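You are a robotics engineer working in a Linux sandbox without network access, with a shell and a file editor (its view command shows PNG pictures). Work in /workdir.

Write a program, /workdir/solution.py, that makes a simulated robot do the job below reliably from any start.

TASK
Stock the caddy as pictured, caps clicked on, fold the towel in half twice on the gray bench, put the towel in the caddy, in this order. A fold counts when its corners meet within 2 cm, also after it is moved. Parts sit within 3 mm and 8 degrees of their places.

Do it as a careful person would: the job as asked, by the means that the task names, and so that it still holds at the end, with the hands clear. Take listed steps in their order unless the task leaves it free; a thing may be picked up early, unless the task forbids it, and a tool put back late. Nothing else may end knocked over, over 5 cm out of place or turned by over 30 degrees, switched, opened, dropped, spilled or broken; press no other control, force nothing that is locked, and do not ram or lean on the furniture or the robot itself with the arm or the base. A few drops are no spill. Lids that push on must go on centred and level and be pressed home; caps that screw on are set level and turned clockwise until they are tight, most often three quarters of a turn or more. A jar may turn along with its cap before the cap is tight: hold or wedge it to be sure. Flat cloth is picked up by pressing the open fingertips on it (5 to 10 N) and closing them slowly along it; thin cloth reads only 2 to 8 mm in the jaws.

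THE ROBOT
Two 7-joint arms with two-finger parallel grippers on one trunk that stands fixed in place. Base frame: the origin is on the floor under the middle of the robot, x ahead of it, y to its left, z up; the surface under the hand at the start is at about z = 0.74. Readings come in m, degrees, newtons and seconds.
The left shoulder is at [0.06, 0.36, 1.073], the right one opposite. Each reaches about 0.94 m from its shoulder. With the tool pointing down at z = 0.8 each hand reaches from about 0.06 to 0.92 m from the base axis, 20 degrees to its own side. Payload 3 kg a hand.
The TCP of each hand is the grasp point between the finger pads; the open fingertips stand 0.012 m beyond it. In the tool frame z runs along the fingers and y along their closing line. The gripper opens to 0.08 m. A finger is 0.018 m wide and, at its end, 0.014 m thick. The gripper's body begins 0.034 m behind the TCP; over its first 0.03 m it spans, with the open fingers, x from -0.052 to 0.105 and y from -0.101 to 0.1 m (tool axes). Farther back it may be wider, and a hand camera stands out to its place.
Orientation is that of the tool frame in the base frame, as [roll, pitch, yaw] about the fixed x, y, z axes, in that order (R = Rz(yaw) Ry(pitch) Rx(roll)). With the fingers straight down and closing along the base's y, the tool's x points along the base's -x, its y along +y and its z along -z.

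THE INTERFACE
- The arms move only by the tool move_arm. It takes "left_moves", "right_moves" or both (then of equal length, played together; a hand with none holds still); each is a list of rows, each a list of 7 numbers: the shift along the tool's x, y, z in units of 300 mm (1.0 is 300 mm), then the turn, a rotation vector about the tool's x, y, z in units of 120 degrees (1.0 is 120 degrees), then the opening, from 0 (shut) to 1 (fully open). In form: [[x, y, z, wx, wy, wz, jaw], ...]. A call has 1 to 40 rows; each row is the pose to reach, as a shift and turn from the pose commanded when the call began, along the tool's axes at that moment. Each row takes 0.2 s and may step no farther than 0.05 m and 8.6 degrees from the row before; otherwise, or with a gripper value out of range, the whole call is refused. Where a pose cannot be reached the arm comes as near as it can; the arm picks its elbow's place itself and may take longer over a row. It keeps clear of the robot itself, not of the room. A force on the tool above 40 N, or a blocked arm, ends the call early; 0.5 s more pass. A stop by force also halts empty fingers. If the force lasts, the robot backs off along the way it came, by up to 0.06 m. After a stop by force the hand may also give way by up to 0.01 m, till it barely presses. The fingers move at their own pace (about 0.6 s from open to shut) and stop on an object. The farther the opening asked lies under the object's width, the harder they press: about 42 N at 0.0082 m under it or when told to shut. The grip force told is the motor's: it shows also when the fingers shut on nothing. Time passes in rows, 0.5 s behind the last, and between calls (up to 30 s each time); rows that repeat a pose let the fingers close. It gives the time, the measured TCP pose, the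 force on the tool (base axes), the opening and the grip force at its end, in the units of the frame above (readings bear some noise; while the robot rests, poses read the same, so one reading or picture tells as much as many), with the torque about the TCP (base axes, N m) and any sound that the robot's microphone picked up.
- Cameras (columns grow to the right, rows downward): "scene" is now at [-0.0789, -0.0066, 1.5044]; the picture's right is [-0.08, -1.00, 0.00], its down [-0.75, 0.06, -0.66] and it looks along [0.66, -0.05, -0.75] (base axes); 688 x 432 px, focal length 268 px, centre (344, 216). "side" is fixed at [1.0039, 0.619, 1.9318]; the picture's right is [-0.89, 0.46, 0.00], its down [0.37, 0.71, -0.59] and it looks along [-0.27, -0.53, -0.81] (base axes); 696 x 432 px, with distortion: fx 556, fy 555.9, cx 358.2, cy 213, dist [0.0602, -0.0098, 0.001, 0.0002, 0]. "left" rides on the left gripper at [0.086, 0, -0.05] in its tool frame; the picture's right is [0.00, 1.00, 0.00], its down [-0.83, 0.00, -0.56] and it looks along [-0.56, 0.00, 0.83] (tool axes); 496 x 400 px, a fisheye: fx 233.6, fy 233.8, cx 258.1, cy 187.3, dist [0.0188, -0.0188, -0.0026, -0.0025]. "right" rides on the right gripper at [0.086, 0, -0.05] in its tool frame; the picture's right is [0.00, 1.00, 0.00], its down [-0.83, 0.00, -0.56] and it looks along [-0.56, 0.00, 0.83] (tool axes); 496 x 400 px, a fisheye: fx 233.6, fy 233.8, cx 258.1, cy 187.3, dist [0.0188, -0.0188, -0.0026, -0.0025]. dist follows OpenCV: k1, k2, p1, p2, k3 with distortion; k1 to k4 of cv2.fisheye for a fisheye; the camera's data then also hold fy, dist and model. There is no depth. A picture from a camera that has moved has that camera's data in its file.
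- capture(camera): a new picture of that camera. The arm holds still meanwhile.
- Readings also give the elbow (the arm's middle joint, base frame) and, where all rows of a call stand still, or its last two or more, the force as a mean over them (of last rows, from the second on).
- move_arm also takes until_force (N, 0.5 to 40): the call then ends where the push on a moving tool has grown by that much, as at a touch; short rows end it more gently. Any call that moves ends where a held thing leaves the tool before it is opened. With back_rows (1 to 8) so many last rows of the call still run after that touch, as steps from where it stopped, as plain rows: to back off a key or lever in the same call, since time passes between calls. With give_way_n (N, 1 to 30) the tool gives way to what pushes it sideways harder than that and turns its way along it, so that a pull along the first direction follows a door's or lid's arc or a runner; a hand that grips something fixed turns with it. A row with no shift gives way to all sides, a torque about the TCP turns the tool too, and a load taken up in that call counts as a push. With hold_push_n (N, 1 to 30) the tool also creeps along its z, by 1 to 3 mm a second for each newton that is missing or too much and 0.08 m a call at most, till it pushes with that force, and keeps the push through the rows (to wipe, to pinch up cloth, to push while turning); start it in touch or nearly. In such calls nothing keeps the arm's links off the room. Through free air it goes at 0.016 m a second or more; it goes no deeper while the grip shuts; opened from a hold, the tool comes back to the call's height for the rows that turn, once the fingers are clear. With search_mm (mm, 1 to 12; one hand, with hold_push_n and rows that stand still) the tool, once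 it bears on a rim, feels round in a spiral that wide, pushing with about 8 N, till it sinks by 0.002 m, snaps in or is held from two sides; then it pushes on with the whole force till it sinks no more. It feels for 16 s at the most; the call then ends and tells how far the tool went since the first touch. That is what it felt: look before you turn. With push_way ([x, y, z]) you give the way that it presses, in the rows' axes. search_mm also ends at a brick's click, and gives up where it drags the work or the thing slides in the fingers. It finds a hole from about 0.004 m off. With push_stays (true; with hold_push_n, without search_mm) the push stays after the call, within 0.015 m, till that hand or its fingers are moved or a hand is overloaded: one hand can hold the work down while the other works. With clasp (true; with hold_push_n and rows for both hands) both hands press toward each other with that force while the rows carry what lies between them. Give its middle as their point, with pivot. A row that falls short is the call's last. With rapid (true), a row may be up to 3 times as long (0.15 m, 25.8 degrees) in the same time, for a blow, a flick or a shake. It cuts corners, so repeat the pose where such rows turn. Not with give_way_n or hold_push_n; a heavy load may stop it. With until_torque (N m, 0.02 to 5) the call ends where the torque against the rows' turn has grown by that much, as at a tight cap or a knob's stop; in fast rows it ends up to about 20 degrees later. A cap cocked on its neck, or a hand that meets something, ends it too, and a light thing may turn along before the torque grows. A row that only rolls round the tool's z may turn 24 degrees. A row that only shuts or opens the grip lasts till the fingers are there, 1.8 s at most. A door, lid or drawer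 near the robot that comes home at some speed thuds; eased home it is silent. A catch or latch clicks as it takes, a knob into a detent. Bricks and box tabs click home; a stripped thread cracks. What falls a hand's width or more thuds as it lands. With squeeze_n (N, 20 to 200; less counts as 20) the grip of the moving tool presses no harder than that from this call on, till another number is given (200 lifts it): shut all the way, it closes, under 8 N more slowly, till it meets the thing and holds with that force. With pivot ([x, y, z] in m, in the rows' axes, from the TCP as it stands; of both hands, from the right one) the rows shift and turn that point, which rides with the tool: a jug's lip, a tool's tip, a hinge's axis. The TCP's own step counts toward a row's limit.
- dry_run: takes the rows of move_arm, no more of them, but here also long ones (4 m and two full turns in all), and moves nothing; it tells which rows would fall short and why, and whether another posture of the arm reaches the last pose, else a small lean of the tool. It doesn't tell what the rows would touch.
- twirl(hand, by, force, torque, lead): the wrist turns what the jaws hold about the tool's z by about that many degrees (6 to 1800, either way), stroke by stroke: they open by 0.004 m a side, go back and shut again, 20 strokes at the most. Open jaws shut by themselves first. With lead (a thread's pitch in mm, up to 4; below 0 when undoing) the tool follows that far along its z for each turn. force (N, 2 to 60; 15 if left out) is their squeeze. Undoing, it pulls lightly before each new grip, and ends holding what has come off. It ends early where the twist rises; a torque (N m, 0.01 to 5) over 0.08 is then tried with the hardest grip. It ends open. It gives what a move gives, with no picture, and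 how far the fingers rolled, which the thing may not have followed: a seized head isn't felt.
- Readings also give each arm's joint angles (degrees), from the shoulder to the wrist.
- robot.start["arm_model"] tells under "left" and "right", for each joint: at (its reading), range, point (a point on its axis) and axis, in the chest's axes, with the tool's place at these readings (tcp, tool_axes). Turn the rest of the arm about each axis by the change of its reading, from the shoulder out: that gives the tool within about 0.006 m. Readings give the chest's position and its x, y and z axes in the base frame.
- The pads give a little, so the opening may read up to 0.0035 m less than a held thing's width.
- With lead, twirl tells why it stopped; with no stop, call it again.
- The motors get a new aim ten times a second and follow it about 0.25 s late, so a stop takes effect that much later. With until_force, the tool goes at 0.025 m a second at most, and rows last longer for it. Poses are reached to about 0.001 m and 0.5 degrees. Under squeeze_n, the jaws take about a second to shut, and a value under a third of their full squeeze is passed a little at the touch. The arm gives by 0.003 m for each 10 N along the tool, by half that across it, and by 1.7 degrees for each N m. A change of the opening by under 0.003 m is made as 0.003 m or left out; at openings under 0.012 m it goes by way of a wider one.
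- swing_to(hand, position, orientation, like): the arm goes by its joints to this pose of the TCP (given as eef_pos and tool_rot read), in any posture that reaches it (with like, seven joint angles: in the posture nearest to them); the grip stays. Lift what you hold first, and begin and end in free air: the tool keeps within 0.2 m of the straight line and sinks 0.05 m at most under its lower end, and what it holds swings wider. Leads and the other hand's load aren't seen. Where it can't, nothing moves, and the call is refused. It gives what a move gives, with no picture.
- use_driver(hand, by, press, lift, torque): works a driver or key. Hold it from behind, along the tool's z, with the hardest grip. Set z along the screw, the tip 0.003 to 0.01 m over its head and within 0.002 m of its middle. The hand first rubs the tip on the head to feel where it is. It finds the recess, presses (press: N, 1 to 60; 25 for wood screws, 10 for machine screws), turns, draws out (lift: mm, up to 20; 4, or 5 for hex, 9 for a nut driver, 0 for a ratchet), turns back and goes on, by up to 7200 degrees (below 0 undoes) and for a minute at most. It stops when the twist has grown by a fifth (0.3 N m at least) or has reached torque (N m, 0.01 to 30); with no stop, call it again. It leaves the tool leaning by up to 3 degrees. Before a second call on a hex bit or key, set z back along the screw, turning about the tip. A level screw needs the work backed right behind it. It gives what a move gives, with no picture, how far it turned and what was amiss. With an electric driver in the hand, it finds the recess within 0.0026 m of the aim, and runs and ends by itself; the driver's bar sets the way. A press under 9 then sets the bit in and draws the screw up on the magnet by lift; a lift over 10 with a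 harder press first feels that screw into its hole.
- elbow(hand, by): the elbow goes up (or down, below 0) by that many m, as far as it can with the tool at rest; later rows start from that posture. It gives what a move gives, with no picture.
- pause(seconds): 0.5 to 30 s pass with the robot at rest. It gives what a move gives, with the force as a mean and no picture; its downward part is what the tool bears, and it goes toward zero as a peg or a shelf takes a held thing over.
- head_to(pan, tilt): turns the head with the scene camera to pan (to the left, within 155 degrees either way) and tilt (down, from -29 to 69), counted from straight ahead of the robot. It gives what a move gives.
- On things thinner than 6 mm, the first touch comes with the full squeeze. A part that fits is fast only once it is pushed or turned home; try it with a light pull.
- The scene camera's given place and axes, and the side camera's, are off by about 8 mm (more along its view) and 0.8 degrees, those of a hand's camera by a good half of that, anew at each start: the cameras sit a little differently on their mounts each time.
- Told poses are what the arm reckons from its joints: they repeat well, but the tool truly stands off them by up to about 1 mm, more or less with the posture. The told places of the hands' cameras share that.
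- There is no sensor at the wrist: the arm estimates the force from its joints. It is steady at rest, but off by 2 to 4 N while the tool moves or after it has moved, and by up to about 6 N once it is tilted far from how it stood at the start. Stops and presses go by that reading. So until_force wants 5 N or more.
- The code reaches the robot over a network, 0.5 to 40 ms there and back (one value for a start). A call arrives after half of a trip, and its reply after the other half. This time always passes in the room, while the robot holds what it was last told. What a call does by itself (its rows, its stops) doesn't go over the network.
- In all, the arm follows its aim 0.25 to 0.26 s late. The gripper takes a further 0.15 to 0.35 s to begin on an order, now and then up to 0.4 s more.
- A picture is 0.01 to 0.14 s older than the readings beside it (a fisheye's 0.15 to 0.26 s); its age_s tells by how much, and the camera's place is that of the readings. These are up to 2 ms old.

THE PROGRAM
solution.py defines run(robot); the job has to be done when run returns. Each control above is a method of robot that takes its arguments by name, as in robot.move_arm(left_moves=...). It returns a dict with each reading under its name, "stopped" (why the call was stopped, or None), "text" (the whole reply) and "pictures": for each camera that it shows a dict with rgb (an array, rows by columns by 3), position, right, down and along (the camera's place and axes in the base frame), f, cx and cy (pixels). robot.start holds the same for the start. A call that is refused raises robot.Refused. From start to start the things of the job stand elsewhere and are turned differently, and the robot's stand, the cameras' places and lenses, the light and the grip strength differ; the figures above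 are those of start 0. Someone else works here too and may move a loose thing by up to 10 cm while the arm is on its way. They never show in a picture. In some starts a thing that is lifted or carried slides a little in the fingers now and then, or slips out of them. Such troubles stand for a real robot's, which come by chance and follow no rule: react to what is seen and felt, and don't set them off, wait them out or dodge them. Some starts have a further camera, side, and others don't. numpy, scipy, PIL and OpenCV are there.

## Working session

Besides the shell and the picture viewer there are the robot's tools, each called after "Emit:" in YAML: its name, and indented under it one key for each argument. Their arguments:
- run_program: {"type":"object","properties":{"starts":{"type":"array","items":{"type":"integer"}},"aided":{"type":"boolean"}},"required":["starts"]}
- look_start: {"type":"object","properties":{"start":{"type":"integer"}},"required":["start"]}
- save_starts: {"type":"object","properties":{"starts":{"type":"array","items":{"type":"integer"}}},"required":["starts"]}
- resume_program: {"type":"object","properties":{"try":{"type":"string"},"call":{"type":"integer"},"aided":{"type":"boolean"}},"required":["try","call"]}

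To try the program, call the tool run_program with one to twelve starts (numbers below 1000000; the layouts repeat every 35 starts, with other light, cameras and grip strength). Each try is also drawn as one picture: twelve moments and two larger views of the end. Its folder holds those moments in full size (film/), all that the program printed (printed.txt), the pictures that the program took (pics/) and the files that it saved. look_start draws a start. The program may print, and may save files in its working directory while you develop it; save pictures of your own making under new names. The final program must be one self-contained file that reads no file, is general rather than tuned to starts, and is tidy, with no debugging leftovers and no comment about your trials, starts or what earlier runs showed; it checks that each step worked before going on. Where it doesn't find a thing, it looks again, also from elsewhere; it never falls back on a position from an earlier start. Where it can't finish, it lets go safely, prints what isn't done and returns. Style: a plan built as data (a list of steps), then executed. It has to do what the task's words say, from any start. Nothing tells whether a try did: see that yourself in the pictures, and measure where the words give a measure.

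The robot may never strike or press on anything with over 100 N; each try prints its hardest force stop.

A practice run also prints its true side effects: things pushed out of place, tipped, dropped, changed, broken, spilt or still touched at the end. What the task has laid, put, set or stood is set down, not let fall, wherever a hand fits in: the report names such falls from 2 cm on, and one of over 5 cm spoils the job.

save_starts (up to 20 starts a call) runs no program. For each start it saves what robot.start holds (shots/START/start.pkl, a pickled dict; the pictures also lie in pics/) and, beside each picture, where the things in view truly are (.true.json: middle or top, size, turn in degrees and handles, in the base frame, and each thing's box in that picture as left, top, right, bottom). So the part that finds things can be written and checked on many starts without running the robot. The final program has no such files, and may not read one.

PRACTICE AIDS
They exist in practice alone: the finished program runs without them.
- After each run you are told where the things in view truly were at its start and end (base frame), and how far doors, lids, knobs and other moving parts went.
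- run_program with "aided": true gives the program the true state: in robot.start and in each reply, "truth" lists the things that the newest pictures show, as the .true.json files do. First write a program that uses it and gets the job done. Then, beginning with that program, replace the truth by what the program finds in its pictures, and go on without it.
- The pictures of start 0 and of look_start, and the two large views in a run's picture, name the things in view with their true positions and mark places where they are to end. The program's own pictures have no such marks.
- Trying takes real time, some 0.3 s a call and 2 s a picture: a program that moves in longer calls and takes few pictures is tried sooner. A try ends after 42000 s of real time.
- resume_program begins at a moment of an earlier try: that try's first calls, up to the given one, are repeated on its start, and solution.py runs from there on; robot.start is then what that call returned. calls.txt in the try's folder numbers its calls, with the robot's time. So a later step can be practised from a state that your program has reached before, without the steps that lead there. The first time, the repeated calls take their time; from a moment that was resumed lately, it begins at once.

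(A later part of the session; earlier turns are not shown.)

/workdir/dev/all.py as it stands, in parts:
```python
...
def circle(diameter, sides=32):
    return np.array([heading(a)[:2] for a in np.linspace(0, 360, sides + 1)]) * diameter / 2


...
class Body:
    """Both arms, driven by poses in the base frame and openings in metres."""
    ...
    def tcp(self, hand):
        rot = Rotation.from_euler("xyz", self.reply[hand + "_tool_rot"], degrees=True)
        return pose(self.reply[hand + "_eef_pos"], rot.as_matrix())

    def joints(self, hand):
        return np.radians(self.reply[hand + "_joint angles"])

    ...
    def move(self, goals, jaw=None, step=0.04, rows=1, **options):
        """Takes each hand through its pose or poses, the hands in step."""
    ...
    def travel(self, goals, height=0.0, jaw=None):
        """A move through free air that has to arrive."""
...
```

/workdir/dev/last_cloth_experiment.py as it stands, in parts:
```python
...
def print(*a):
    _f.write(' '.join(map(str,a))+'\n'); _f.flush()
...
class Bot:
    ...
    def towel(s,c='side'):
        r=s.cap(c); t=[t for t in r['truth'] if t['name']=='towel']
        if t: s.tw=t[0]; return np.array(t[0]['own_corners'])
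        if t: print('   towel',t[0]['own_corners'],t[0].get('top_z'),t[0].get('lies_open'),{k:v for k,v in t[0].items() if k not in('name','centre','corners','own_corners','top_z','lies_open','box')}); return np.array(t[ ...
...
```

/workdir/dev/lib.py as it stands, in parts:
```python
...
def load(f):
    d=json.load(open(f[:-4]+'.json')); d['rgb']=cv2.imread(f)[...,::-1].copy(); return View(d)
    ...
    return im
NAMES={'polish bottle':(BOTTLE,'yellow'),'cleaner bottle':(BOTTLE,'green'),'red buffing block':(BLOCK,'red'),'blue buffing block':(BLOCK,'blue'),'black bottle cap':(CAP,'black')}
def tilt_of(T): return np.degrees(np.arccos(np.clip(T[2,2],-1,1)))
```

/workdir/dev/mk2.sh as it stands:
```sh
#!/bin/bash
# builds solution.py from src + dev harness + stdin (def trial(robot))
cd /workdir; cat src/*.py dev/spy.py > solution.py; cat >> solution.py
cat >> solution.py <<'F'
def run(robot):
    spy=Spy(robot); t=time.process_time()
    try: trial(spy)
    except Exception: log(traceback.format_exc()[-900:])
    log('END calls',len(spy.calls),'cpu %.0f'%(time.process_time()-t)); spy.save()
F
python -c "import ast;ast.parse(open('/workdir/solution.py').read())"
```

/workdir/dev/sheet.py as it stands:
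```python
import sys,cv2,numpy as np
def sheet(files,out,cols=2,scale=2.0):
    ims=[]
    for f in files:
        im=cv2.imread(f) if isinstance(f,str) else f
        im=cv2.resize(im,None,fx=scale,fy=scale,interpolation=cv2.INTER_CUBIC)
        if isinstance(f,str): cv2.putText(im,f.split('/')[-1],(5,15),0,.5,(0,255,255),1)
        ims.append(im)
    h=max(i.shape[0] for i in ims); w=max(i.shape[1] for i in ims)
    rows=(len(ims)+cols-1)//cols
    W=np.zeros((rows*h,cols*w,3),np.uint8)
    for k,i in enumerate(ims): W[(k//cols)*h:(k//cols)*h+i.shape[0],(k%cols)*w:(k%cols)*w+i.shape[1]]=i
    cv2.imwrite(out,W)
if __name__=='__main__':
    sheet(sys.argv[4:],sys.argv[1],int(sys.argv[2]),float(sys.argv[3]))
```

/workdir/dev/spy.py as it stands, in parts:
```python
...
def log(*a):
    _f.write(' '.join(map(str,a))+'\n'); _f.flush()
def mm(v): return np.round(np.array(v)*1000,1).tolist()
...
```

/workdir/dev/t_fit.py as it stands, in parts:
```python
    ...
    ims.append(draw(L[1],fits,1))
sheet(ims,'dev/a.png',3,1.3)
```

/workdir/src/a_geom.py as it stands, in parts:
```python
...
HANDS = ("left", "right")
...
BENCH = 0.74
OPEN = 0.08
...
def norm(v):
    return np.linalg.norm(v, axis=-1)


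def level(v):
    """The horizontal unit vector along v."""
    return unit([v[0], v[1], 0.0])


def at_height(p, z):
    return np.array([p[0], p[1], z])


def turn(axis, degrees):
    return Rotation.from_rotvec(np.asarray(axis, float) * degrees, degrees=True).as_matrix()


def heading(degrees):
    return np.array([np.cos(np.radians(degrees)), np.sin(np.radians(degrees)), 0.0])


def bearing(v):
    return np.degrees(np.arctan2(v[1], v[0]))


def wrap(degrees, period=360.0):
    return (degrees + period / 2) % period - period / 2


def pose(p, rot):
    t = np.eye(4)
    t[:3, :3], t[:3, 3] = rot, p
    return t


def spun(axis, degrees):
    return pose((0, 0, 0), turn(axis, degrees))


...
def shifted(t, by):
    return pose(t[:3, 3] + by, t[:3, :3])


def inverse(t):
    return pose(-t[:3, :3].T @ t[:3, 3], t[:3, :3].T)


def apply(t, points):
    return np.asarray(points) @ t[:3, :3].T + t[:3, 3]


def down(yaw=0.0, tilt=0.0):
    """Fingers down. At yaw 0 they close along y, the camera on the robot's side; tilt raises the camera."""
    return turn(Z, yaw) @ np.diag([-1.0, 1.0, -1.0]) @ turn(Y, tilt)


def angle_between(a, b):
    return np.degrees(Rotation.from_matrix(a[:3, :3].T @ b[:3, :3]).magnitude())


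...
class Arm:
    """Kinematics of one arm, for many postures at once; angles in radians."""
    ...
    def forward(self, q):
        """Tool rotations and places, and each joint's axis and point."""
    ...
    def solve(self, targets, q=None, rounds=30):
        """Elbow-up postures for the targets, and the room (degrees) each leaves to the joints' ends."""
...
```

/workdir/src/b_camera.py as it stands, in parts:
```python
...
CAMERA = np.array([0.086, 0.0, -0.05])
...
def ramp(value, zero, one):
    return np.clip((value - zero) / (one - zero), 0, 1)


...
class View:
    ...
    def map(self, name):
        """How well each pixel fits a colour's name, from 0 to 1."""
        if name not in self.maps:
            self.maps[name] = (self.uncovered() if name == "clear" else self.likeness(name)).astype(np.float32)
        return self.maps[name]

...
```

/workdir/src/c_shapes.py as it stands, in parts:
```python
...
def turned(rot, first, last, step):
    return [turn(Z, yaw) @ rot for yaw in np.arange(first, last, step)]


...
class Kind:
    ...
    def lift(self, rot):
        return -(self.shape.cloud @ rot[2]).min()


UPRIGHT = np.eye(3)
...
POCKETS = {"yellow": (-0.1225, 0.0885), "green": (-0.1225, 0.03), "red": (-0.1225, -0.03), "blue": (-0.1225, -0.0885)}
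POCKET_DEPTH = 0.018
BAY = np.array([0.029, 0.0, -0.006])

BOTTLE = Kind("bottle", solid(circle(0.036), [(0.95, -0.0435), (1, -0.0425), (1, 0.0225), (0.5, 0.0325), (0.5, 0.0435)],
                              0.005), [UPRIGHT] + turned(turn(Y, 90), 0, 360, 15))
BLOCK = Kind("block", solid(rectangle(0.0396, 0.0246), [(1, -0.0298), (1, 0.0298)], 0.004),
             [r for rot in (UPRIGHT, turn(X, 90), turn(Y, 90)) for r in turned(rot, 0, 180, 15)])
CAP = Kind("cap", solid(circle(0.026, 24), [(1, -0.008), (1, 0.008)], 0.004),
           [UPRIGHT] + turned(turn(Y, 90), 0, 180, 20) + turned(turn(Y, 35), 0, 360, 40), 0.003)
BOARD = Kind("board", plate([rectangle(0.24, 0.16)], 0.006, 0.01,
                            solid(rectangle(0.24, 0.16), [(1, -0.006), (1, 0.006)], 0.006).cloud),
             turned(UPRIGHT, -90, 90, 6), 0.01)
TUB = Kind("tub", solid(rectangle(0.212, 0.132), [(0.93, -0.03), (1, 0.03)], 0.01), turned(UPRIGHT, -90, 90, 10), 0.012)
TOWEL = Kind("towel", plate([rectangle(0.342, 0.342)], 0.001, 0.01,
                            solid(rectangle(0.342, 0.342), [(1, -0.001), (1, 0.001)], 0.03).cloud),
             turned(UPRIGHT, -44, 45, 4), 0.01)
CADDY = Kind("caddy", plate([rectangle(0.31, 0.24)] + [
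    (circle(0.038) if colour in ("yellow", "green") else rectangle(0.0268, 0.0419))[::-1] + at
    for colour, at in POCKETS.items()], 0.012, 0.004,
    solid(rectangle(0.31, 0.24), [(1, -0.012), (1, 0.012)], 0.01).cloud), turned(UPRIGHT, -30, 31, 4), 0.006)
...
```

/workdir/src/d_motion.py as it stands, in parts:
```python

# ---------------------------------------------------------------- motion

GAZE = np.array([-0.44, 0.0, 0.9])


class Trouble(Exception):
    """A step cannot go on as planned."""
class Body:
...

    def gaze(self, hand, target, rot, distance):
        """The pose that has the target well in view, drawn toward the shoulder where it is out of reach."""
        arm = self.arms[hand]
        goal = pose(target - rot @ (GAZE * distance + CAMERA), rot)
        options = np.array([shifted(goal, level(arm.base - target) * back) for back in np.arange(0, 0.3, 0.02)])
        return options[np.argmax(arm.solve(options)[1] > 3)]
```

```bash
cd /workdir && python - <<'E'
s=open('src/d_motion.py').read()
i=s.index('    def gaze(self')
s=s[:i].rstrip()+'\n'
s=s.replace('''GAZE = np.array([-0.44, 0.0, 0.9])


''','\n')
s=s.replace("# ---------------------------------------------------------------- motion\n\n\nclass","# ---------------------------------------------------------------- motion\n\nclass")
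open('src/d_motion.py','w').write(s)
E
cat > src/e_scene.py <<'E'


# ---------------------------------------------------------------- what stands on the bench, and how to take it

@dataclasses.dataclass(eq=False)
class Thing:
    """place is in the base frame; seat, in the caddy's, is set once the thing is in the caddy."""
    name: str
    kind: Kind
    colour: str
    place: np.ndarray = None
    seat: np.ndarray = None

    def cloud(self):
        return apply(self.place, self.kind.shape.cloud)

    def covers(self, points):
        return np.all(abs(apply(inverse(self.place), points)[..., :2]) < self.kind.shape.cloud.max(0)[:2], -1)


@dataclasses.dataclass
class Carry:
    """One hand takes a thing at grasp (the tool in the thing's frame) and sets it down at goal."""
    thing: Thing
    hand: str
    grasp: np.ndarray
    width: float
    opening: float
    goal: np.ndarray


def hand_parts(inner, opening):
    """Boxes that bound the hand, endless toward the wrist: x from, x to, |y| from, |y| to, z of the front."""
    a, b = inner / 2, opening / 2
    return np.array([(-0.009, 0.009, a, b + 0.0145, 0.012), (-0.0105, 0.0105, a, b + 0.021, -0.008),
                     (-0.0105, 0.0105, a, b + 0.027, -0.018), (-0.032, 0.032, 0, 0.102, -0.034),
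                     (0, 0.106, 0, 0.018, -0.034), (-0.052, 0.05, 0, 0.05, -0.052)], np.float32)


def corners_of(parts, tools):
    local = np.array([(x, s * y, z) for *xs, y0, y1, z in parts for x in xs for y in (y0, y1) for s in (-1, 1)])
    return local @ tools[..., :3, :3].swapaxes(-1, -2) + tools[..., None, :3, 3]


def gap_to(parts, tools, points):
    """For each tool pose, the least distance from the hand's parts to the points."""
    local = (points.astype(np.float32) - tools[:, None, :3, 3].astype(np.float32)) @ tools[:, :3, :3].astype(np.float32)
    x, y, z = local[..., 0], abs(local[..., 1]), local[..., 2]
    squares = [(x - np.clip(x, x0, x1)) ** 2 + (y - np.clip(y, y0, y1)) ** 2 + np.maximum(z - front, 0) ** 2
               for x0, x1, y0, y1, front in parts]
    return np.sqrt(np.min(squares, (0, 2), initial=1.0))


def backed(tool, by):
    return shifted(tool, -by * tool[:3, 2])


def grasps_of(kind, widths, spots):
    """Grips across the thing's axis: (tool in its frame, width, spin, pitch, cost).

    widths gives the width at each spin about the axis, spots (height, depth held back, cost) the fingers' places."""
    grasps = []
    for (spin, width), pitch, (height, back, cost) in itertools.product(widths.items(), range(-180, 180, 5), spots):
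        tool = backed(pose(height * Z, down(spin, pitch)), back)
        if gap_to(hand_parts(0, 0)[3:], tool[None], kind.shape.cloud[::3])[0] > 0.0025:
            grasps.append((tool, width, spin, pitch, cost))
    return [np.array(column) for column in zip(*grasps)]


GRASPS = {BOTTLE: grasps_of(BOTTLE, dict.fromkeys(range(0, 360, 15), 0.036),
                            [(0.004, 0, 0.0), (0.01, 0, 0.1), (0.0165, 0, 0.2)]),
          BLOCK: grasps_of(BLOCK, {0: 0.0246, 90: 0.0396, 180: 0.0246, 270: 0.0396},
                           [(0.012, 0.002, 0.0), (0.012, 0.007, 0.1), (0.02, 0.003, 0.3), (0.02, 0.007, 0.5)]),
          CAP: grasps_of(CAP, dict.fromkeys(range(0, 360, 15), 0.026),
                         [(0, 0.002, 0.0), (0, 0.0045, 0.1), (0, 0.007, 0.2), (0, 0.01, 0.6)])}
GAZE = np.array([-0.44, 0.0, 0.9])


class Scene:
    """The things as last seen, and the room that they leave to a hand."""

    def __init__(self, arms):
        self.arms = arms
        self.towel, self.caddy = Thing("towel", TOWEL, "orange"), Thing("caddy", CADDY, "white")
        self.board, self.tub = Thing("board", BOARD, "wood"), Thing("tub", TUB, "blue")
        self.goods = [Thing("polish bottle", BOTTLE, "yellow"), Thing("cleaner bottle", BOTTLE, "green"),
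                      Thing("first cap", CAP, "black"), Thing("second cap", CAP, "black"),
                      Thing("red block", BLOCK, "red"), Thing("blue block", BLOCK, "blue")]
        self.middle = None

    def named(self, name):
        return next(thing for thing in self.goods if thing.name == name)

    def move_caddy(self, place):
        self.caddy.place = place
        for thing in self.goods:
            if thing.seat is not None:
                thing.place = place @ thing.seat

    def ground(self, points):
        """The height of what a thing would rest on under each point."""
        height = np.full(np.shape(points)[:-1], BENCH)
        for thing in (self.towel, self.board, self.tub, self.caddy):
            if thing.place is not None:
                height = np.where(thing.covers(points), thing.cloud()[:, 2].max(), height)
        if self.caddy.place is not None:
            in_bay = np.all(abs(apply(inverse(self.caddy.place), points) - BAY)[..., :2] < BAY_SIZE / 2, -1)
            height = np.where(in_bay, self.caddy.place[2, 3] + BAY[2], height)
        return height

    def obstacles(self, but=()):
        clouds = [t.cloud() for t in (*self.goods, self.tub) if t.place is not None and t not in but]
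        clouds += [apply(t.place, t.kind.shape.middles) for t in (self.board, self.caddy) if t.place is not None]
        return np.vstack(clouds + [np.zeros((1, 3))])

    def leaflet_gap(self, points):
        """How far the points keep from the wedge of room behind the towel where the leaflet stands."""
        x, y, z = np.moveaxis(points - self.middle, -1, 0)
        return np.max([0.225 + 0.35 * z - x, abs(y) - 0.35, z - 0.28], 0)

    def room(self, hand, tools):
        """Degrees left to the joints' ends; below 0 where the arm would meet the bench, the leaflet or the trunk."""
        arm = self.arms[hand]
        q, room = arm.solve(tools)
        wrist = arm.forward(q)[3][:, 4]
        gaps = [wrist[:, 2] - BENCH - 0.1, self.leaflet_gap(wrist) - 0.1, norm((wrist - arm.base)[:, :2]) - 0.24,
                self.leaflet_gap(tools[:, :3, 3] - 0.2 * tools[:, :3, 2]) - 0.06,
                self.leaflet_gap(corners_of(hand_parts(0, OPEN), tools)).min(1)]
        return np.where(np.min(gaps, 0) > 0, room, np.minimum(room, -1)), q

    def cost_of(self, hand, tools, width, but):
        """What speaks against each pose of a hand with its fingers just open around a thing, and its free room."""
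        parts = hand_parts(width, width + 0.008)
        corners = corners_of(parts, tools)
        fine = np.flatnonzero((corners[..., 2] - self.ground(corners)).min(1) > 0.002)
        cost, gap = np.full(len(tools), np.inf), np.zeros(len(tools))
        if len(fine):
            room, q = self.room(hand, tools[fine])
            points = self.obstacles(but)
            points = points[spatial.cKDTree(tools[fine, :3, 3]).query(points)[0] < 0.17]
            gap[fine] = gap_to(parts, tools[fine], points)
            roll = abs(np.degrees(q[:, 6] - (self.arms[hand].low[6] + self.arms[hand].high[6]) / 2))
            lean = 180 - tilt_of(tools[fine])
            cost[fine] = np.where((room > 5) & (gap[fine] > 0.002), (lean / 40) ** 2 + lean / 100 + roll / 400
                                  + 2 * ramp(room, 25, 5) + 2 * ramp(gap[fine], 0.012, 0.002) ** 2, np.inf)
        return cost, gap

    def plan(self, thing, hands, goals, pitches=180):
        """The best way to carry the thing to one of the places that goals(spin) lists; None if there is none."""
        grasps, widths, spins, pitch, extra = GRASPS[thing.kind]
        places = [thing.place] + [thing.place @ spun(X, 180)] * (thing.kind is BLOCK)
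        picks = []
        for hand, place, width in itertools.product(hands, places, np.unique(widths)):
            tools = place @ grasps
            square = abs(tools[:, 2, 1]) < 0.2
            each = np.flatnonzero((widths == width) & (tilt_of(tools) > 120) & square & (abs(pitch) <= pitches))
            cost, gap = self.cost_of(hand, tools[each], width, [thing])
            cost += extra[each] + 5 * abs(tools[each, 2, 1])
            picks += [(c, hand, place, k, g) for c, k, g in zip(cost, each, gap) if np.isfinite(c)]
        best, least, known = None, np.inf, {}
        for cost, hand, place, k, gap in sorted(picks, key=lambda pick: pick[0]):
            if cost >= least:
                break
            options = np.array(goals(spins[k]))
            tools = options @ grasps[k]
            key = hand, widths[k], np.round(tools[0] + 1e-6, 4).tobytes()
            if key not in known:
                known[key] = self.cost_of(hand, tools, widths[k], [thing])[0]
            total = cost + known[key] + abs(wrap(tilt_of(options), 90)) / 8
            if total.min() < least:
                least, best = total.min(), (place, Carry(
                    thing, hand, grasps[k], widths[k], widths[k] + np.clip(gap + 0.005, 0.008, 0.022), options[total.argmin()]))
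        if best is None:
            return None
        thing.place = best[0]
        return best[1]

    def stage(self, thing, leans):
        """Places on the free towel, in reach of both hands, with the thing leaning so about the fingers' closing line."""
        others = self.obstacles([thing])
        spots = apply(self.towel.place, np.mgrid[-0.12:0.121:0.02, -0.12:0.121:0.02, 0.001:1].reshape(3, -1).T)
        free = spatial.cKDTree(others[:, :2]).query(spots[:, :2])[0]
        reach = np.max([abs(norm((spots - arm.base)[:, :2]) - 0.56) for arm in self.arms.values()], 0)
        spot = spots[np.argmin(3 * np.maximum(0.13 - free, 0) + np.maximum(reach, 0.08) + 0.1 * abs(spots[:, 1] - self.middle[1]))]

        def goals(spin):
            rots = [turn(Y, lean) @ turn(Z, -spin) for lean in leans]
            return [pose(spot + Z * thing.kind.lift(rot), turned_rot) for rot in rots for turned_rot in turned(rot, 0, 360, 20)]
        return goals

    def viewpoint(self, hand, target, yaw, tilt, distance):
        """The pose in reach that comes nearest to showing the target from that side and distance."""
        changes = np.array(list(itertools.product(range(-180, 180, 20), (0, 15, -12), (0, 0.05, 0.1, 0.2))))
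        inward = level(self.arms[hand].base - target)
        rots = [down(yaw + turn_by, tilt + tilt_by) for turn_by, tilt_by, _ in changes]
        tools = np.array([pose(target - rot @ (GAZE * distance + CAMERA) + inward * back, rot)
                          for rot, back in zip(rots, changes[:, 2])])
        tools[:, 2, 3] = np.maximum(tools[:, 2, 3], 0.875)
        room = self.room(hand, tools)[0]
        return tools[np.argmin(abs(changes) @ (1 / 30, 1 / 15, 15) + 2 * ramp(room, 15, 3) + np.maximum(3 - room, 0) * 10)]
E
sed -i 's/^BAY = np.array(\[0.029, 0.0, -0.006\])/BAY, BAY_SIZE = np.array([0.029, 0.0, -0.006]), np.array([0.236, 0.224])/' src/c_shapes.py
cat > dev/t_plan.py <<'E'
exec(open('/workdir/dev/lib.py').read())
def layout(s):
    seen={}; d=pickle.load(open(f'/workdir/shots/{s}/start.pkl','rb'))
    for f in sorted(glob.glob(f'/workdir/shots/{s}/pics/*.true.json')):
        for t in json.load(open(f))['things']:
            if 'centre' in t: seen[(t['name'],tuple(t['centre']))]=t
    T=list(seen.values()); S=Scene({h:Arm(d,h) for h in HANDS}); one=lambda n:[t for t in T if t['name']==n]
    t=one('towel')[0]; S.towel.place=pose(t['centre'],UPRIGHT); S.middle=at_height(t['centre'],BENCH)
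    S.caddy.place=pose(one('caddy')[0]['centre'],UPRIGHT)
    t=one('care goods board')[0]; S.board.place=pose(t['centre'],turn(Z,t['yaw']+90))
    for t in one('towel tub'): S.tub.place=pose(t['centre'],turn(Z,t['yaw']+90))
    L=one('polish bottle')+one('cleaner bottle')+one('black bottle cap')+one('red buffing block')+one('blue buffing block')
    for g,t in zip(S.goods,L):
        c=np.array(t['centre']); rot=turn(Z,t['yaw']-90*(g.kind is BOTTLE))
        if g.kind is CAP: rot=turn(Z,t['yaw']-90)@turn(Y,t['tilt'])
        elif t['tilt']>45 and g.kind is BOTTLE:
            a=t['yaw']-90; a+=180*(heading(a)@(c-S.board.place[:3,3])<0); rot=turn(Z,a)@turn(Y,90)
        elif t['tilt']>45: rot=turn(Z,t['yaw'])@(turn(X,90) if c[2]<.757 else turn(Y,90))
        g.place=pose(c,rot)
    return S
E
cat > dev/t_plan2.py <<'E'
t0=__import__('time').time()
exec(open('/workdir/dev/t_plan.py').read()); print('load',time.time()-t0)
for s in map(int,sys.argv[1:]):
    S=layout(s); out=[]; t0=time.time()
    for g in S.goods:
        o=g.name[:3]+':'
        for it in range(4):
            if g.kind is CAP:
                b=S.goods[S.goods.index(g)-2]; seat=shifted(b.place,Z*.0375); goals=lambda spin:[seat@spun(Z,a-spin) for a in range(0,360,15)]
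            else:
                seat=S.caddy.place@pose((*POCKETS[g.colour],BAY[2]+g.kind.lift(UPRIGHT)),turn(Z,180 if g.kind is BOTTLE else 90)); goals=lambda spin:[seat]+[seat@spun(Z,180)]*(g.kind is BLOCK)
            opts=[('D',['right'],goals,25),('U',HANDS,S.stage(g,(0,7,-7,14,-14) if g.kind is CAP else (0,)),180),('L',HANDS,S.stage(g,(90,-90,104,-104) if g.kind is CAP else (90,-90)),180)]
            for n,H,G,p in opts:
                c=S.plan(g,H,G,p)
                if c: break
            if not c: o+='FAIL'; break
            o+='%s%s(%.0f>%.0f,%.0f)'%(n,c.hand[0],180-tilt_of(g.place@c.grasp),180-tilt_of(c.goal@c.grasp),(c.opening-c.width)*1000)
            g.place=c.goal
            if n=='D': break
            if g.kind is CAP: a=tilt_of(g.place); g.place=pose(g.place[:3,3],turn(Z,bearing(g.place[:3,2]))@turn(Y,90*round(a/90))); g.place[2,3]=.742+g.kind.lift(g.place[:3,:3])
        out.append(o)
    print(s,*out,'%.0fs'%(time.time()-t0),flush=True)
E
sed -i '/^def tilt_of/d' dev/lib.py; python dev/t_plan2.py 0 1 5 8 16 25 29
```

```text
load 1.3893096446990967
0 pol:FAIL cle:Dr(0>0,17) fir:FAIL sec:Dr(5>5,11) red:Dr(0>0,22) blu:Dr(0>0,22) 1s
1 pol:Dr(20>20,22) cle:Ll(0>0,22)Ur(45>45,22)Dr(15>15,22) fir:Dr(20>20,8) sec:Dr(20>20,22) red:Ul(55>35,16)Dr(10>10,22) blu:Ul(55>35,22)Dr(0>0,22) 8s
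5 pol:Ul(45>45,22)Dr(15>15,22) cle:Ll(0>0,22)Ul(40>50,22)Dr(15>15,22) fir:Dr(15>15,15) sec:Dr(15>15,22) red:Ul(55>35,22)Dr(5>5,22) blu:Ul(15>75,18)Dr(0>0,22) 7s
8 pol:FAIL cle:Dr(15>15,19) fir:Ur(0>0,11)Ur(0>0,22)Ur(0>0,22)Ur(0>0,22) sec:Dr(20>20,10) red:Dr(10>10,22) blu:Ul(45>45,15)Dr(10>10,22) 8s
16 pol:Dr(20>20,22) cle:Dr(15>15,22) fir:Dr(15>15,16) sec:Ur(20>56,12)Dr(20>20,22) red:Ul(20>70,22)Dr(10>10,22) blu:Dr(0>0,22) 7s
25 pol:Dr(10>10,19) cle:Dr(0>0,22) fir:Ul(11>26,8)Dr(10>10,22) sec:Lr(25>51,13)Ur(25>51,22)Dr(5>5,22) red:Dr(0>0,22) blu:Dr(0>0,22) 5s
29 pol:Ul(0>0,22)Dr(0>0,22) cle:Ul(45>45,22)Dr(0>0,22) fir:Ul(10>10,10)Dr(0>0,22) sec:Dr(15>15,13) red:Ul(50>40,22)Dr(0>0,22) blu:Dr(5>5,22) 4s
```

```bash
cd /workdir && python - <<'E'
s=open('src/e_scene.py').read()
s=s.replace("[(0.004, 0, 0.0), (0.01, 0, 0.1), (0.0165, 0, 0.2)]","[(0.004, 0, 0.0), (0.01, 0, 0.1), (0.0165, 0, 0.1), (0.002, 0.006, 0.5)]")
s=s.replace("abs(tools[:, 2, 1]) < 0.2","abs(tools[:, 2, 1]) < 0.3").replace("5 * abs(tools[each, 2, 1])","3 * abs(tools[each, 2, 1])").replace("ramp(room, 25, 5)","ramp(room, 15, 5)")
open('src/e_scene.py','w').write(s)
E
(python dev/t_plan2.py $(seq 0 17) > /tmp/a.txt & python dev/t_plan2.py $(seq 18 34) > /tmp/b.txt; wait); cat /tmp/a.txt /tmp/b.txt
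```

```text
load 1.6691443920135498
0 pol:Ll(15>0,22)Ul(45>45,22)Dr(0>0,22) cle:Dr(5>5,16) fir:FAIL sec:Dr(0>0,11) red:Dr(0>0,22) blu:Dr(0>0,22) 2s
1 pol:Dr(15>15,22) cle:Ll(0>0,22)Ur(45>45,22)Dr(10>10,22) fir:Dr(15>15,8) sec:Dr(10>10,22) red:Ul(50>40,15)Dr(0>0,22) blu:Ul(50>40,22)Dr(0>0,22) 7s
2 pol:Dr(5>5,22) cle:Dr(0>0,22) fir:Dr(5>5,13) sec:Dr(0>0,12) red:Dr(0>0,22) blu:Ul(0>0,22)Dr(0>0,22) 3s
3 pol:FAIL cle:Ll(0>0,22)Ul(40>50,22)Dr(0>0,22) fir:Ul(20>20,11)Ur(0>0,22)Ur(0>0,22)Ur(0>0,22) sec:Dr(5>5,15) red:Dr(5>5,16) blu:Dr(0>0,22) 4s
4 pol:Dr(0>0,22) cle:Dr(0>0,22) fir:Dr(5>5,8) sec:Dr(0>0,19) red:Dr(0>0,22) blu:Dr(10>10,22) 1s
5 pol:Ul(50>40,22)Dr(5>5,22) cle:Ll(0>0,22)Ul(45>45,22)Dr(5>5,22) fir:Dr(5>5,14) sec:Dr(0>0,22) red:Ul(50>40,22)Dr(0>0,22) blu:Ul(15>75,18)Dr(0>0,22) 5s
6 pol:Dr(15>15,22) cle:Lr(15>0,18)Ul(50>40,22)Dr(10>10,22) fir:Lr(15>0,9)Ul(50>26,22)Dr(15>15,22) sec:Dr(20>20,9) red:Dr(0>0,22) blu:Dr(0>0,22) 6s
7 pol:Ll(0>0,22)Ul(45>45,22)Dr(0>0,22) cle:Ul(45>45,22)Dr(0>0,22) fir:Dr(0>0,17) sec:Ll(25>51,22)Ur(50>26,22)Dr(0>0,22) red:Dr(5>5,22) blu:Dr(5>5,22) 6s
8 pol:Lr(25>25,13)Ur(45>45,22)Dr(15>15,22) cle:Dr(25>25,22) fir:Dr(25>25,12) sec:Dr(25>25,10) red:Dr(20>20,22) blu:Ul(45>45,15)Dr(10>10,22) 9s
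9 pol:Ul(50>40,22)Dr(5>5,22) cle:Ll(0>0,22)Ul(45>45,22)Dr(0>0,22) fir:Dr(5>5,11) sec:Lr(25>51,22)Ur(55>21,22)Dr(0>0,22) red:Dr(0>0,22) blu:Dr(0>0,22) 6s
10 pol:Ll(15>15,10)Ul(50>40,22)Dr(5>5,22) cle:Dr(0>0,22) fir:Dr(5>5,8) sec:Lr(25>51,20)Ur(55>21,22)Dr(0>0,22) red:Dr(0>0,22) blu:Dr(0>0,22) 6s
11 pol:Ul(45>45,22)Dr(0>0,22) cle:Ul(50>40,22)Dr(0>0,22) fir:Dr(5>5,17) sec:Dr(0>0,11) red:Dr(5>5,17) blu:Dr(0>0,22) 3s
12 pol:FAIL cle:Dr(0>0,22) fir:Ul(0>0,22)Ul(0>0,22)Ul(0>0,22)Ul(0>0,22) sec:Dr(0>0,15) red:Ul(45>45,18)Dr(10>10,22) blu:Ur(45>45,22)Dr(0>0,22) 5s
13 pol:Dr(15>15,16) cle:Dr(25>25,22) fir:Dr(25>25,22) sec:Dr(25>25,9) red:Ur(20>70,10)Dr(25>25,22) blu:Dr(10>10,22) 8s
14 pol:Dr(5>5,19) cle:Dr(15>15,22) fir:Ur(50>26,16)Dr(5>5,22) sec:Dr(0>0,12) red:Dr(0>0,20) blu:Dr(0>0,22) 3s
15 pol:Dr(0>0,22) cle:Dr(0>0,22) fir:Dr(0>0,21) sec:Dr(0>0,11) red:Dr(25>25,22) blu:Ll(0>0,20)Ul(50>40,22)Dr(0>0,22) 3s
16 pol:Dr(15>15,18) cle:Dr(10>10,22) fir:Dr(15>15,16) sec:Ur(20>56,12)Dr(10>10,22) red:Ul(20>70,22)Dr(0>0,22) blu:Dr(0>0,22) 4s
17 pol:Dr(15>15,22) cle:Dr(15>15,22) fir:Dr(15>15,10) sec:Ul(50>26,15)Dr(15>15,22) red:Dr(15>15,22) blu:Dr(10>10,22) 6s
load 1.602482557296753
18 pol:Ll(15>0,22)Ul(50>40,22)Dr(25>25,22) cle:Ul(50>40,22)Dr(25>25,22) fir:Ur(20>56,12)Dr(25>25,22) sec:Dr(25>25,16) red:Dr(25>25,14) blu:Dr(10>10,22) 10s
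19 pol:Dr(0>0,22) cle:Dr(0>0,22) fir:Dr(0>0,11) sec:Dr(0>0,22) red:Ll(5>5,15)Ul(50>40,22)Dr(0>0,22) blu:Dr(0>0,22) 4s
20 pol:Dr(25>25,18) cle:Dr(5>5,18) fir:Dr(5>5,17) sec:Dr(5>5,10) red:Dr(25>25,22) blu:Dr(0>0,22) 1s
21 pol:Dr(15>15,15) cle:Dr(20>20,22) fir:Dr(25>25,9) sec:Dr(20>20,11) red:Ul(20>70,19)Dr(20>20,22) blu:Dr(10>10,22) 5s
22 pol:Dr(20>20,22) cle:Dr(10>10,22) fir:FAIL sec:Dr(10>10,21) red:Dr(0>0,22) blu:Ul(50>40,17)Dr(0>0,22) 6s
23 pol:Dr(0>0,22) cle:Ul(5>85,22)Dr(5>5,22) fir:Ul(15>43,8)Dr(0>0,22) sec:Dr(0>0,22) red:Dr(0>0,22) blu:Ul(25>65,22)Dr(0>0,22) 5s
24 pol:Ul(45>45,22)Dr(10>10,22) cle:Dr(5>5,22) fir:Lr(5>5,10)Ul(25>51,22)Dr(10>10,22) sec:Dr(16>25,8) red:Dr(0>0,22) blu:Dr(0>0,22) 5s
25 pol:Dr(0>0,22) cle:Dr(0>0,22) fir:Ul(11>26,8)Dr(0>0,22) sec:Ll(25>51,13)Ul(25>51,22)Dr(0>0,22) red:Dr(0>0,22) blu:Dr(0>0,22) 4s
26 pol:Dr(0>0,22) cle:Dr(0>0,22) fir:Dr(0>0,13) sec:Ur(20>56,8)Dr(0>0,22) red:Dr(0>0,22) blu:Ul(50>40,22)Dr(0>0,22) 4s
27 pol:Dr(0>0,22) cle:Dr(0>0,22) fir:Dr(0>0,11) sec:Ul(49>26,13)Dr(0>0,22) red:Ul(20>70,19)Dr(0>0,22) blu:Dr(0>0,22) 4s
28 pol:Dr(25>25,22) cle:Ul(50>40,22)Dr(25>25,22) fir:Dr(25>25,11) sec:Dr(25>25,14) red:Dr(20>20,22) blu:Dr(10>10,22) 7s
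29 pol:Ul(0>0,22)Dr(0>0,22) cle:Ul(40>50,22)Dr(0>0,22) fir:Ul(10>10,10)Dr(0>0,22) sec:Dr(15>15,15) red:Ul(55>35,22)Dr(0>0,22) blu:Dr(0>0,22) 5s
30 pol:Dr(15>15,22) cle:Ul(50>40,22)Dr(20>20,22) fir:Lr(25>51,19)Ul(50>26,22)Dr(15>15,22) sec:Ul(10>10,8)Dr(15>15,22) red:Dr(15>15,22) blu:Dr(20>20,22) 10s
31 pol:Dr(15>15,22) cle:Ll(0>0,22)Ul(50>40,22)Dr(10>10,22) fir:Dr(15>15,22) sec:FAIL red:Dr(0>0,22) blu:Dr(0>0,22) 5s
32 pol:Dr(25>25,16) cle:Ul(10>80,22)Dr(20>20,22) fir:FAIL sec:Dr(18>20,9) red:Ul(50>40,22)Dr(10>10,22) blu:Dr(0>0,22) 7s
33 pol:Ll(15>0,14)Ul(55>35,22)Dr(25>25,22) cle:Dr(15>15,22) fir:Dr(25>25,15) sec:Ul(5>5,16)Dr(25>25,22) red:Dr(20>20,15) blu:Dr(10>10,22) 10s
34 pol:Dr(20>20,22) cle:Ur(25>65,9)Dr(0>0,22) fir:Dr(5>5,12) sec:Ll(25>51,22)Ur(50>26,22)Dr(0>0,22) red:Dr(0>0,22) blu:Ul(50>40,22)Dr(0>0,22) 6s
```

```bash
cd /workdir && python - <<'E'
s=open('src/e_scene.py').read()
s=s.replace("(0.0165, 0, 0.1), (0.002, 0.006, 0.5)]","(0.0165, 0, 0.1), (0.002, 0.006, 0.5),\n                             (-0.012, 0.002, 0.3), (-0.028, 0.002, 0.5)]")
open('src/e_scene.py','w').write(s)
s=open('dev/t_plan2.py').read()
s=s.replace("(90,-90)),180)]","(90,-90)),180),('V',HANDS,S.stage(g,(180,)),180)]").replace("range(4)","range(5)")
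open('dev/t_plan2.py','w').write(s)
E
python dev/t_plan2.py 0 3 12 22 31 32; python - <<'E'
exec(open('/workdir/dev/t_plan.py').read())
S=layout(33); A=S.arms['right']; print(A.base)
for r in (.24,.27,.30,.33,.36):
  for z in (.80,.84,.92):
    T=pose([A.base[0]+r,A.base[1],z],down(90,0)); q,room=A.solve(T); print(r,z,np.degrees(q[0]).round(),room.round(1),A.forward(q)[3][0,4]-A.base)
for s in range(0,35,5):
    d=pickle.load(open(f'/workdir/shots/{s}/start.pkl','rb')); print(d['chest position'],Arm(d,'right').base)
E
```

```text
load 1.808811902999878
0 pol:Ll(15>0,22)Ul(45>45,22)Dr(0>0,22) cle:Dr(5>5,16) fir:Vl(25>25,11)Ll(20>56,22)Ul(25>51,22)Dr(0>0,22) sec:Dr(0>0,11) red:Dr(0>0,22) blu:Dr(0>0,22) 7s
3 pol:FAIL cle:Ll(0>0,22)Ul(40>50,22)Dr(0>0,22) fir:Ul(20>20,11)Ur(0>0,22)Ur(0>0,22)Ur(0>0,22)Ur(0>0,22) sec:Dr(5>5,15) red:Dr(5>5,16) blu:Dr(0>0,22) 5s
12 pol:Ll(20>20,9)Ul(50>40,22)Dr(10>10,22) cle:Dr(0>0,22) fir:Dr(10>10,22) sec:Dr(0>0,15) red:Ul(45>45,18)Dr(0>0,22) blu:Ur(25>65,22)Dr(0>0,22) 5s
22 pol:Dr(20>20,22) cle:Dr(10>10,22) fir:FAIL sec:Dr(10>10,21) red:Dr(0>0,22) blu:Ul(50>40,17)Dr(0>0,22) 6s
31 pol:Dr(15>15,22) cle:Ll(0>0,22)Ul(50>40,22)Dr(10>10,22) fir:Dr(15>15,22) sec:FAIL red:Dr(0>0,22) blu:Dr(0>0,22) 5s
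32 pol:Dr(25>25,16) cle:Ur(25>65,22)Dr(20>20,22) fir:FAIL sec:Dr(18>20,9) red:Ul(50>40,22)Dr(10>10,22) blu:Dr(0>0,22) 7s
[ 0.0601 -0.3599  1.0729]
0.24 0.8 [ -0.  -2.  -0. 182.  -0.  -0. -90.] [-8.3] [ 0.152  -0.0001 -0.0659]
0.24 0.84 [ -0. -19.  -0. 184.  -0.  14. -90.] [-10.3] [ 0.152  -0.     -0.0259]
0.24 0.92 [ -0. -46.  -0. 183.  -0.  43. -90.] [-9.1] [ 0.152  -0.      0.0541]
0.27 0.8 [ -0.   1.   0. 177.   0.   2. -90.] [-3.3] [ 0.182  -0.     -0.0659]
0.27 0.84 [ -0. -13.  -0. 179.   0.  14. -90.] [-5.1] [ 0.182  -0.     -0.0259]
0.27 0.92 [ -0. -37.  -0. 178.  -0.  39. -90.] [-4.] [ 0.182  -0.      0.0541]
0.3 0.8 [ -0.   3.  -0. 172.   0.   4. -90.] [1.7] [ 0.212  -0.     -0.0659]
0.3 0.84 [ -0.  -8.  -0. 174.   0.  15. -90.] [0.2] [ 0.212  -0.     -0.0259]
0.3 0.92 [ -0. -29.  -0. 173.  -0.  36. -90.] [1.1] [ 0.212  -0.      0.0541]
0.33 0.8 [ -0.   6.   0. 167.   0.   7. -90.] [6.7] [ 0.242  -0.     -0.0659]
0.33 0.84 [ -0.  -4.  -0. 169.   0.  16. -90.] [5.4] [ 0.242  -0.     -0.0259]
0.33 0.92 [ -0. -22.  -0. 168.  -0.  35. -90.] [6.2] [ 0.242  -0.      0.0541]
0.36 0.8 [ -0.   9.  -0. 162.   0.   9. -90.] [11.9] [ 0.272  -0.     -0.0659]
0.36 0.84 [ -0.  -0.  -0. 163.   0.  17. -90.] [10.7] [ 0.272  -0.     -0.0259]
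0.36 0.92 [ -0. -17.  -0. 163.  -0.  34. -90.] [11.4] [ 0.272  -0.      0.0541]
[-0.0001, -0.0, 1.0732] [ 0.06   -0.36    1.0732]
[0.0, 0.0, 1.0731] [ 0.0601 -0.36    1.0731]
[0.0, -0.0001, 1.073] [ 0.0601 -0.3601  1.073 ]
[0.0, -0.0001, 1.073] [ 0.06   -0.3601  1.073 ]
[-0.0, -0.0001, 1.0729] [ 0.0601 -0.3601  1.0729]
[0.0002, -0.0001, 1.0729] [ 0.0603 -0.3601  1.0729]
[0.0, -0.0001, 1.073] [ 0.06   -0.3601  1.073 ]
```

```bash
cd /workdir && cat > dev/t_map.py <<'E'
exec(open('/workdir/dev/t_plan.py').read())
ims=[]
for s in map(int,sys.argv[1:]):
    S=layout(s); im=np.full((520,620,3),255,np.uint8)
    COL={'yellow':(0,200,220),'green':(0,160,0),'black':(0,0,0),'red':(0,0,220),'blue':(220,80,0),'wood':(120,180,200)}
    for t in [S.board,S.tub]+S.goods:
        if t.place is None: continue
        for p in t.cloud()-S.middle: cv2.circle(im,(int((.62-p[1])*1200),int((.28-p[0])*1000*1.2-60)),1,COL[t.colour],-1)
    cv2.putText(im,str(s),(5,500),0,1,(0,0,0),2); ims.append(im)
sheet(ims,'dev/a.png',2,1)
E
python dev/t_map.py 3 22 31 32
```

```text
(no output)
```

View /workdir/dev/a.png

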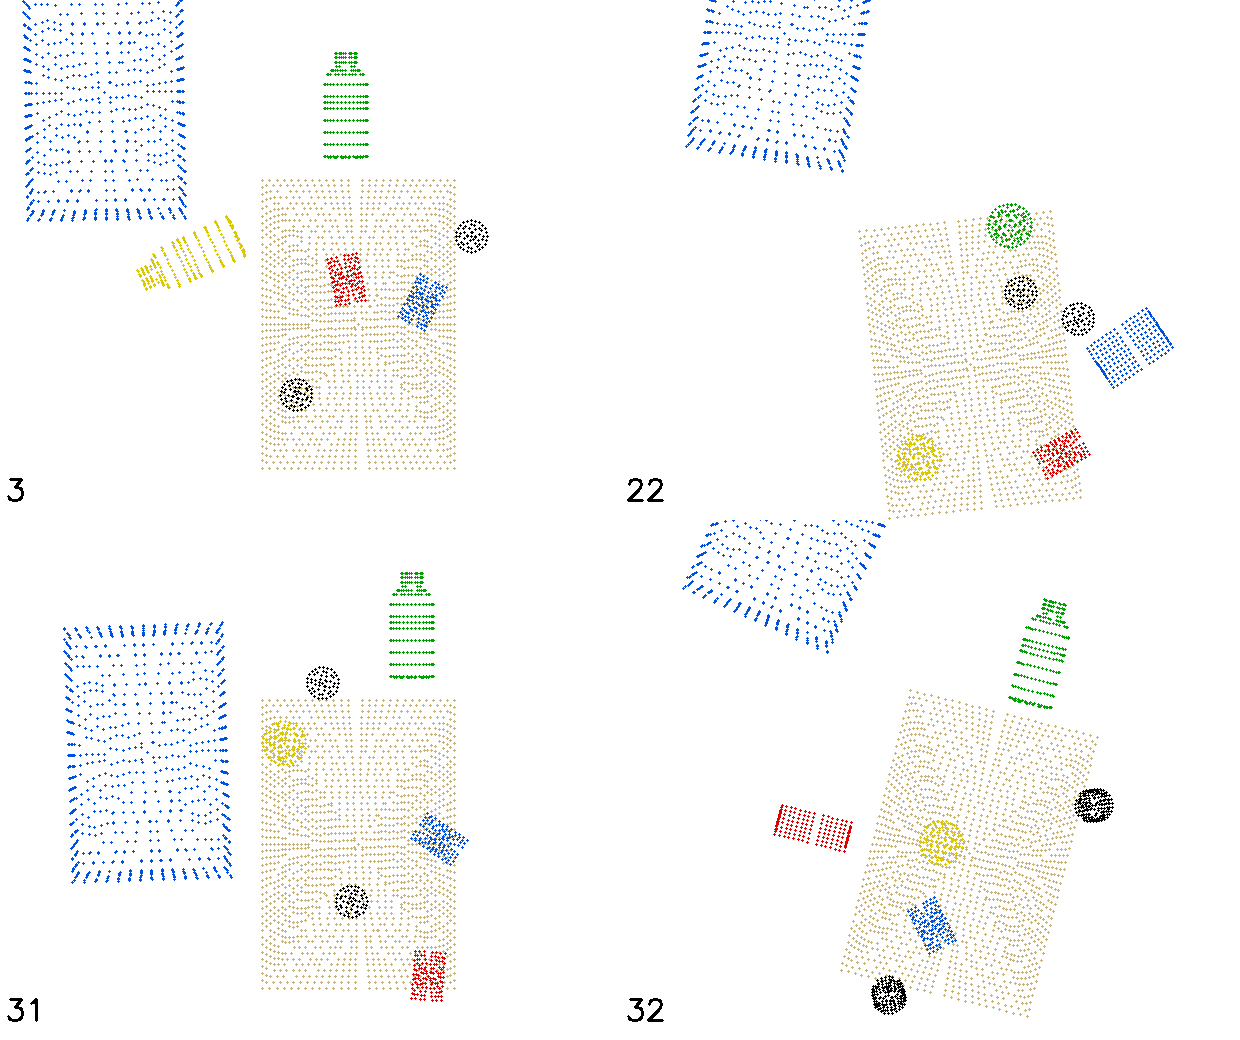

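```bash
cd /workdir && dev/mk2.sh <<'E'
def trial(r):
    b=Body(r)
    T=r.capture(camera='scene')['truth']
    c=np.array([t for t in T if t['name']=='caddy' and 'centre' in t][0]['centre'])
    tw=np.array([t for t in T if t['name']=='towel'][0]['centre'])
    b.travel({'left':pose([.36,.48,1.05],down(0))})
    for yaw in (90,-90,0,180):
      b.travel({'right':pose(at_height(tw+[0,.05,0],.92),down(yaw))},.92)
      for col in ('yellow','green','blue'):
        p=c+[*POCKETS[col],0]
        for z in (.92,.80,.92):
            G=pose(at_height(p,z),down(yaw))
            st=b.move({'right':G})
            log(yaw,col,z,mm(b.tcp('right')[:3,3]-G[:3,3]),round(angle_between(G,b.tcp('right')),1),np.degrees(b.joints('right')).round(),b.reply['right_elbow'],st)
E
```

```text
(no output)
```

Emit:
run_program:
  starts: [33]
  aided: true

```text
start 33: the program ran to its end; ended at 74 s after 42 calls; force stops 0; side effects: none; picture: runs/041_start33/film.png
truly, at the start (base frame, m): polish bottle middle [0.624, 0.256, 0.758], turned -86.0 degrees; cleaner bottle middle [0.551, 0.19, 0.795], turned -6.0 degrees; red buffing block middle [0.392, 0.281, 0.782], turned 66.0 degrees; blue buffing block middle [0.459, 0.187, 0.782], turned 35.0 degrees; black bottle cap middle [0.323, 0.325, 0.76], turned -134.0 degrees; black bottle cap middle [0.503, 0.253, 0.76], turned 178.0 degrees; towel middle [0.467, -0.07, 0.741], its own corners [[0.293, 0.109, 0.741], [0.292, -0.233, 0.741], [0.633, -0.243, 0.741], [0.634, 0.101, 0.741]], 100% lying open; gray bench top [0.647, -0.07, 0.74], turned 90.0 degrees; caddy top [0.481, -0.4, 0.746], turned -90.0 degrees; towel tub middle [0.56, 0.431, 0.77], turned -92.0 degrees; care goods board middle [0.429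, 0.254, 0.746], turned -87.0 degrees; caddy middle [0.452, -0.4, 0.752], turned -90.0 degrees; care kit leaflet middle [0.79, -0.052, 0.873], turned -79.0 degrees
truly, at the end (base frame, m): polish bottle middle [0.624, 0.256, 0.758], turned -86.0 degrees; cleaner bottle middle [0.551, 0.19, 0.795], turned -6.0 degrees; red buffing block middle [0.392, 0.281, 0.782], turned 66.0 degrees; blue buffing block middle [0.459, 0.187, 0.782], turned 35.0 degrees; black bottle cap middle [0.323, 0.325, 0.76], turned -134.0 degrees; black bottle cap middle [0.503, 0.253, 0.76], turned 178.0 degrees; towel middle [0.467, -0.07, 0.741], its own corners [[0.293, 0.109, 0.741], [0.292, -0.233, 0.741], [0.633, -0.243, 0.741], [0.634, 0.101, 0.741]], 100% lying open; gray bench top [0.647, -0.07, 0.74], turned 90.0 degrees; caddy top [0.481, -0.4, 0.746], turned -90.0 degrees; caddy middle [0.452, -0.4, 0.752], turned -90.0 degrees; towel tub middle [0.56, 0.431, 0.77], turned -92.0 degrees; care goods board middle [0.429, 0.254, 0.746], turned -87.0 degrees
```

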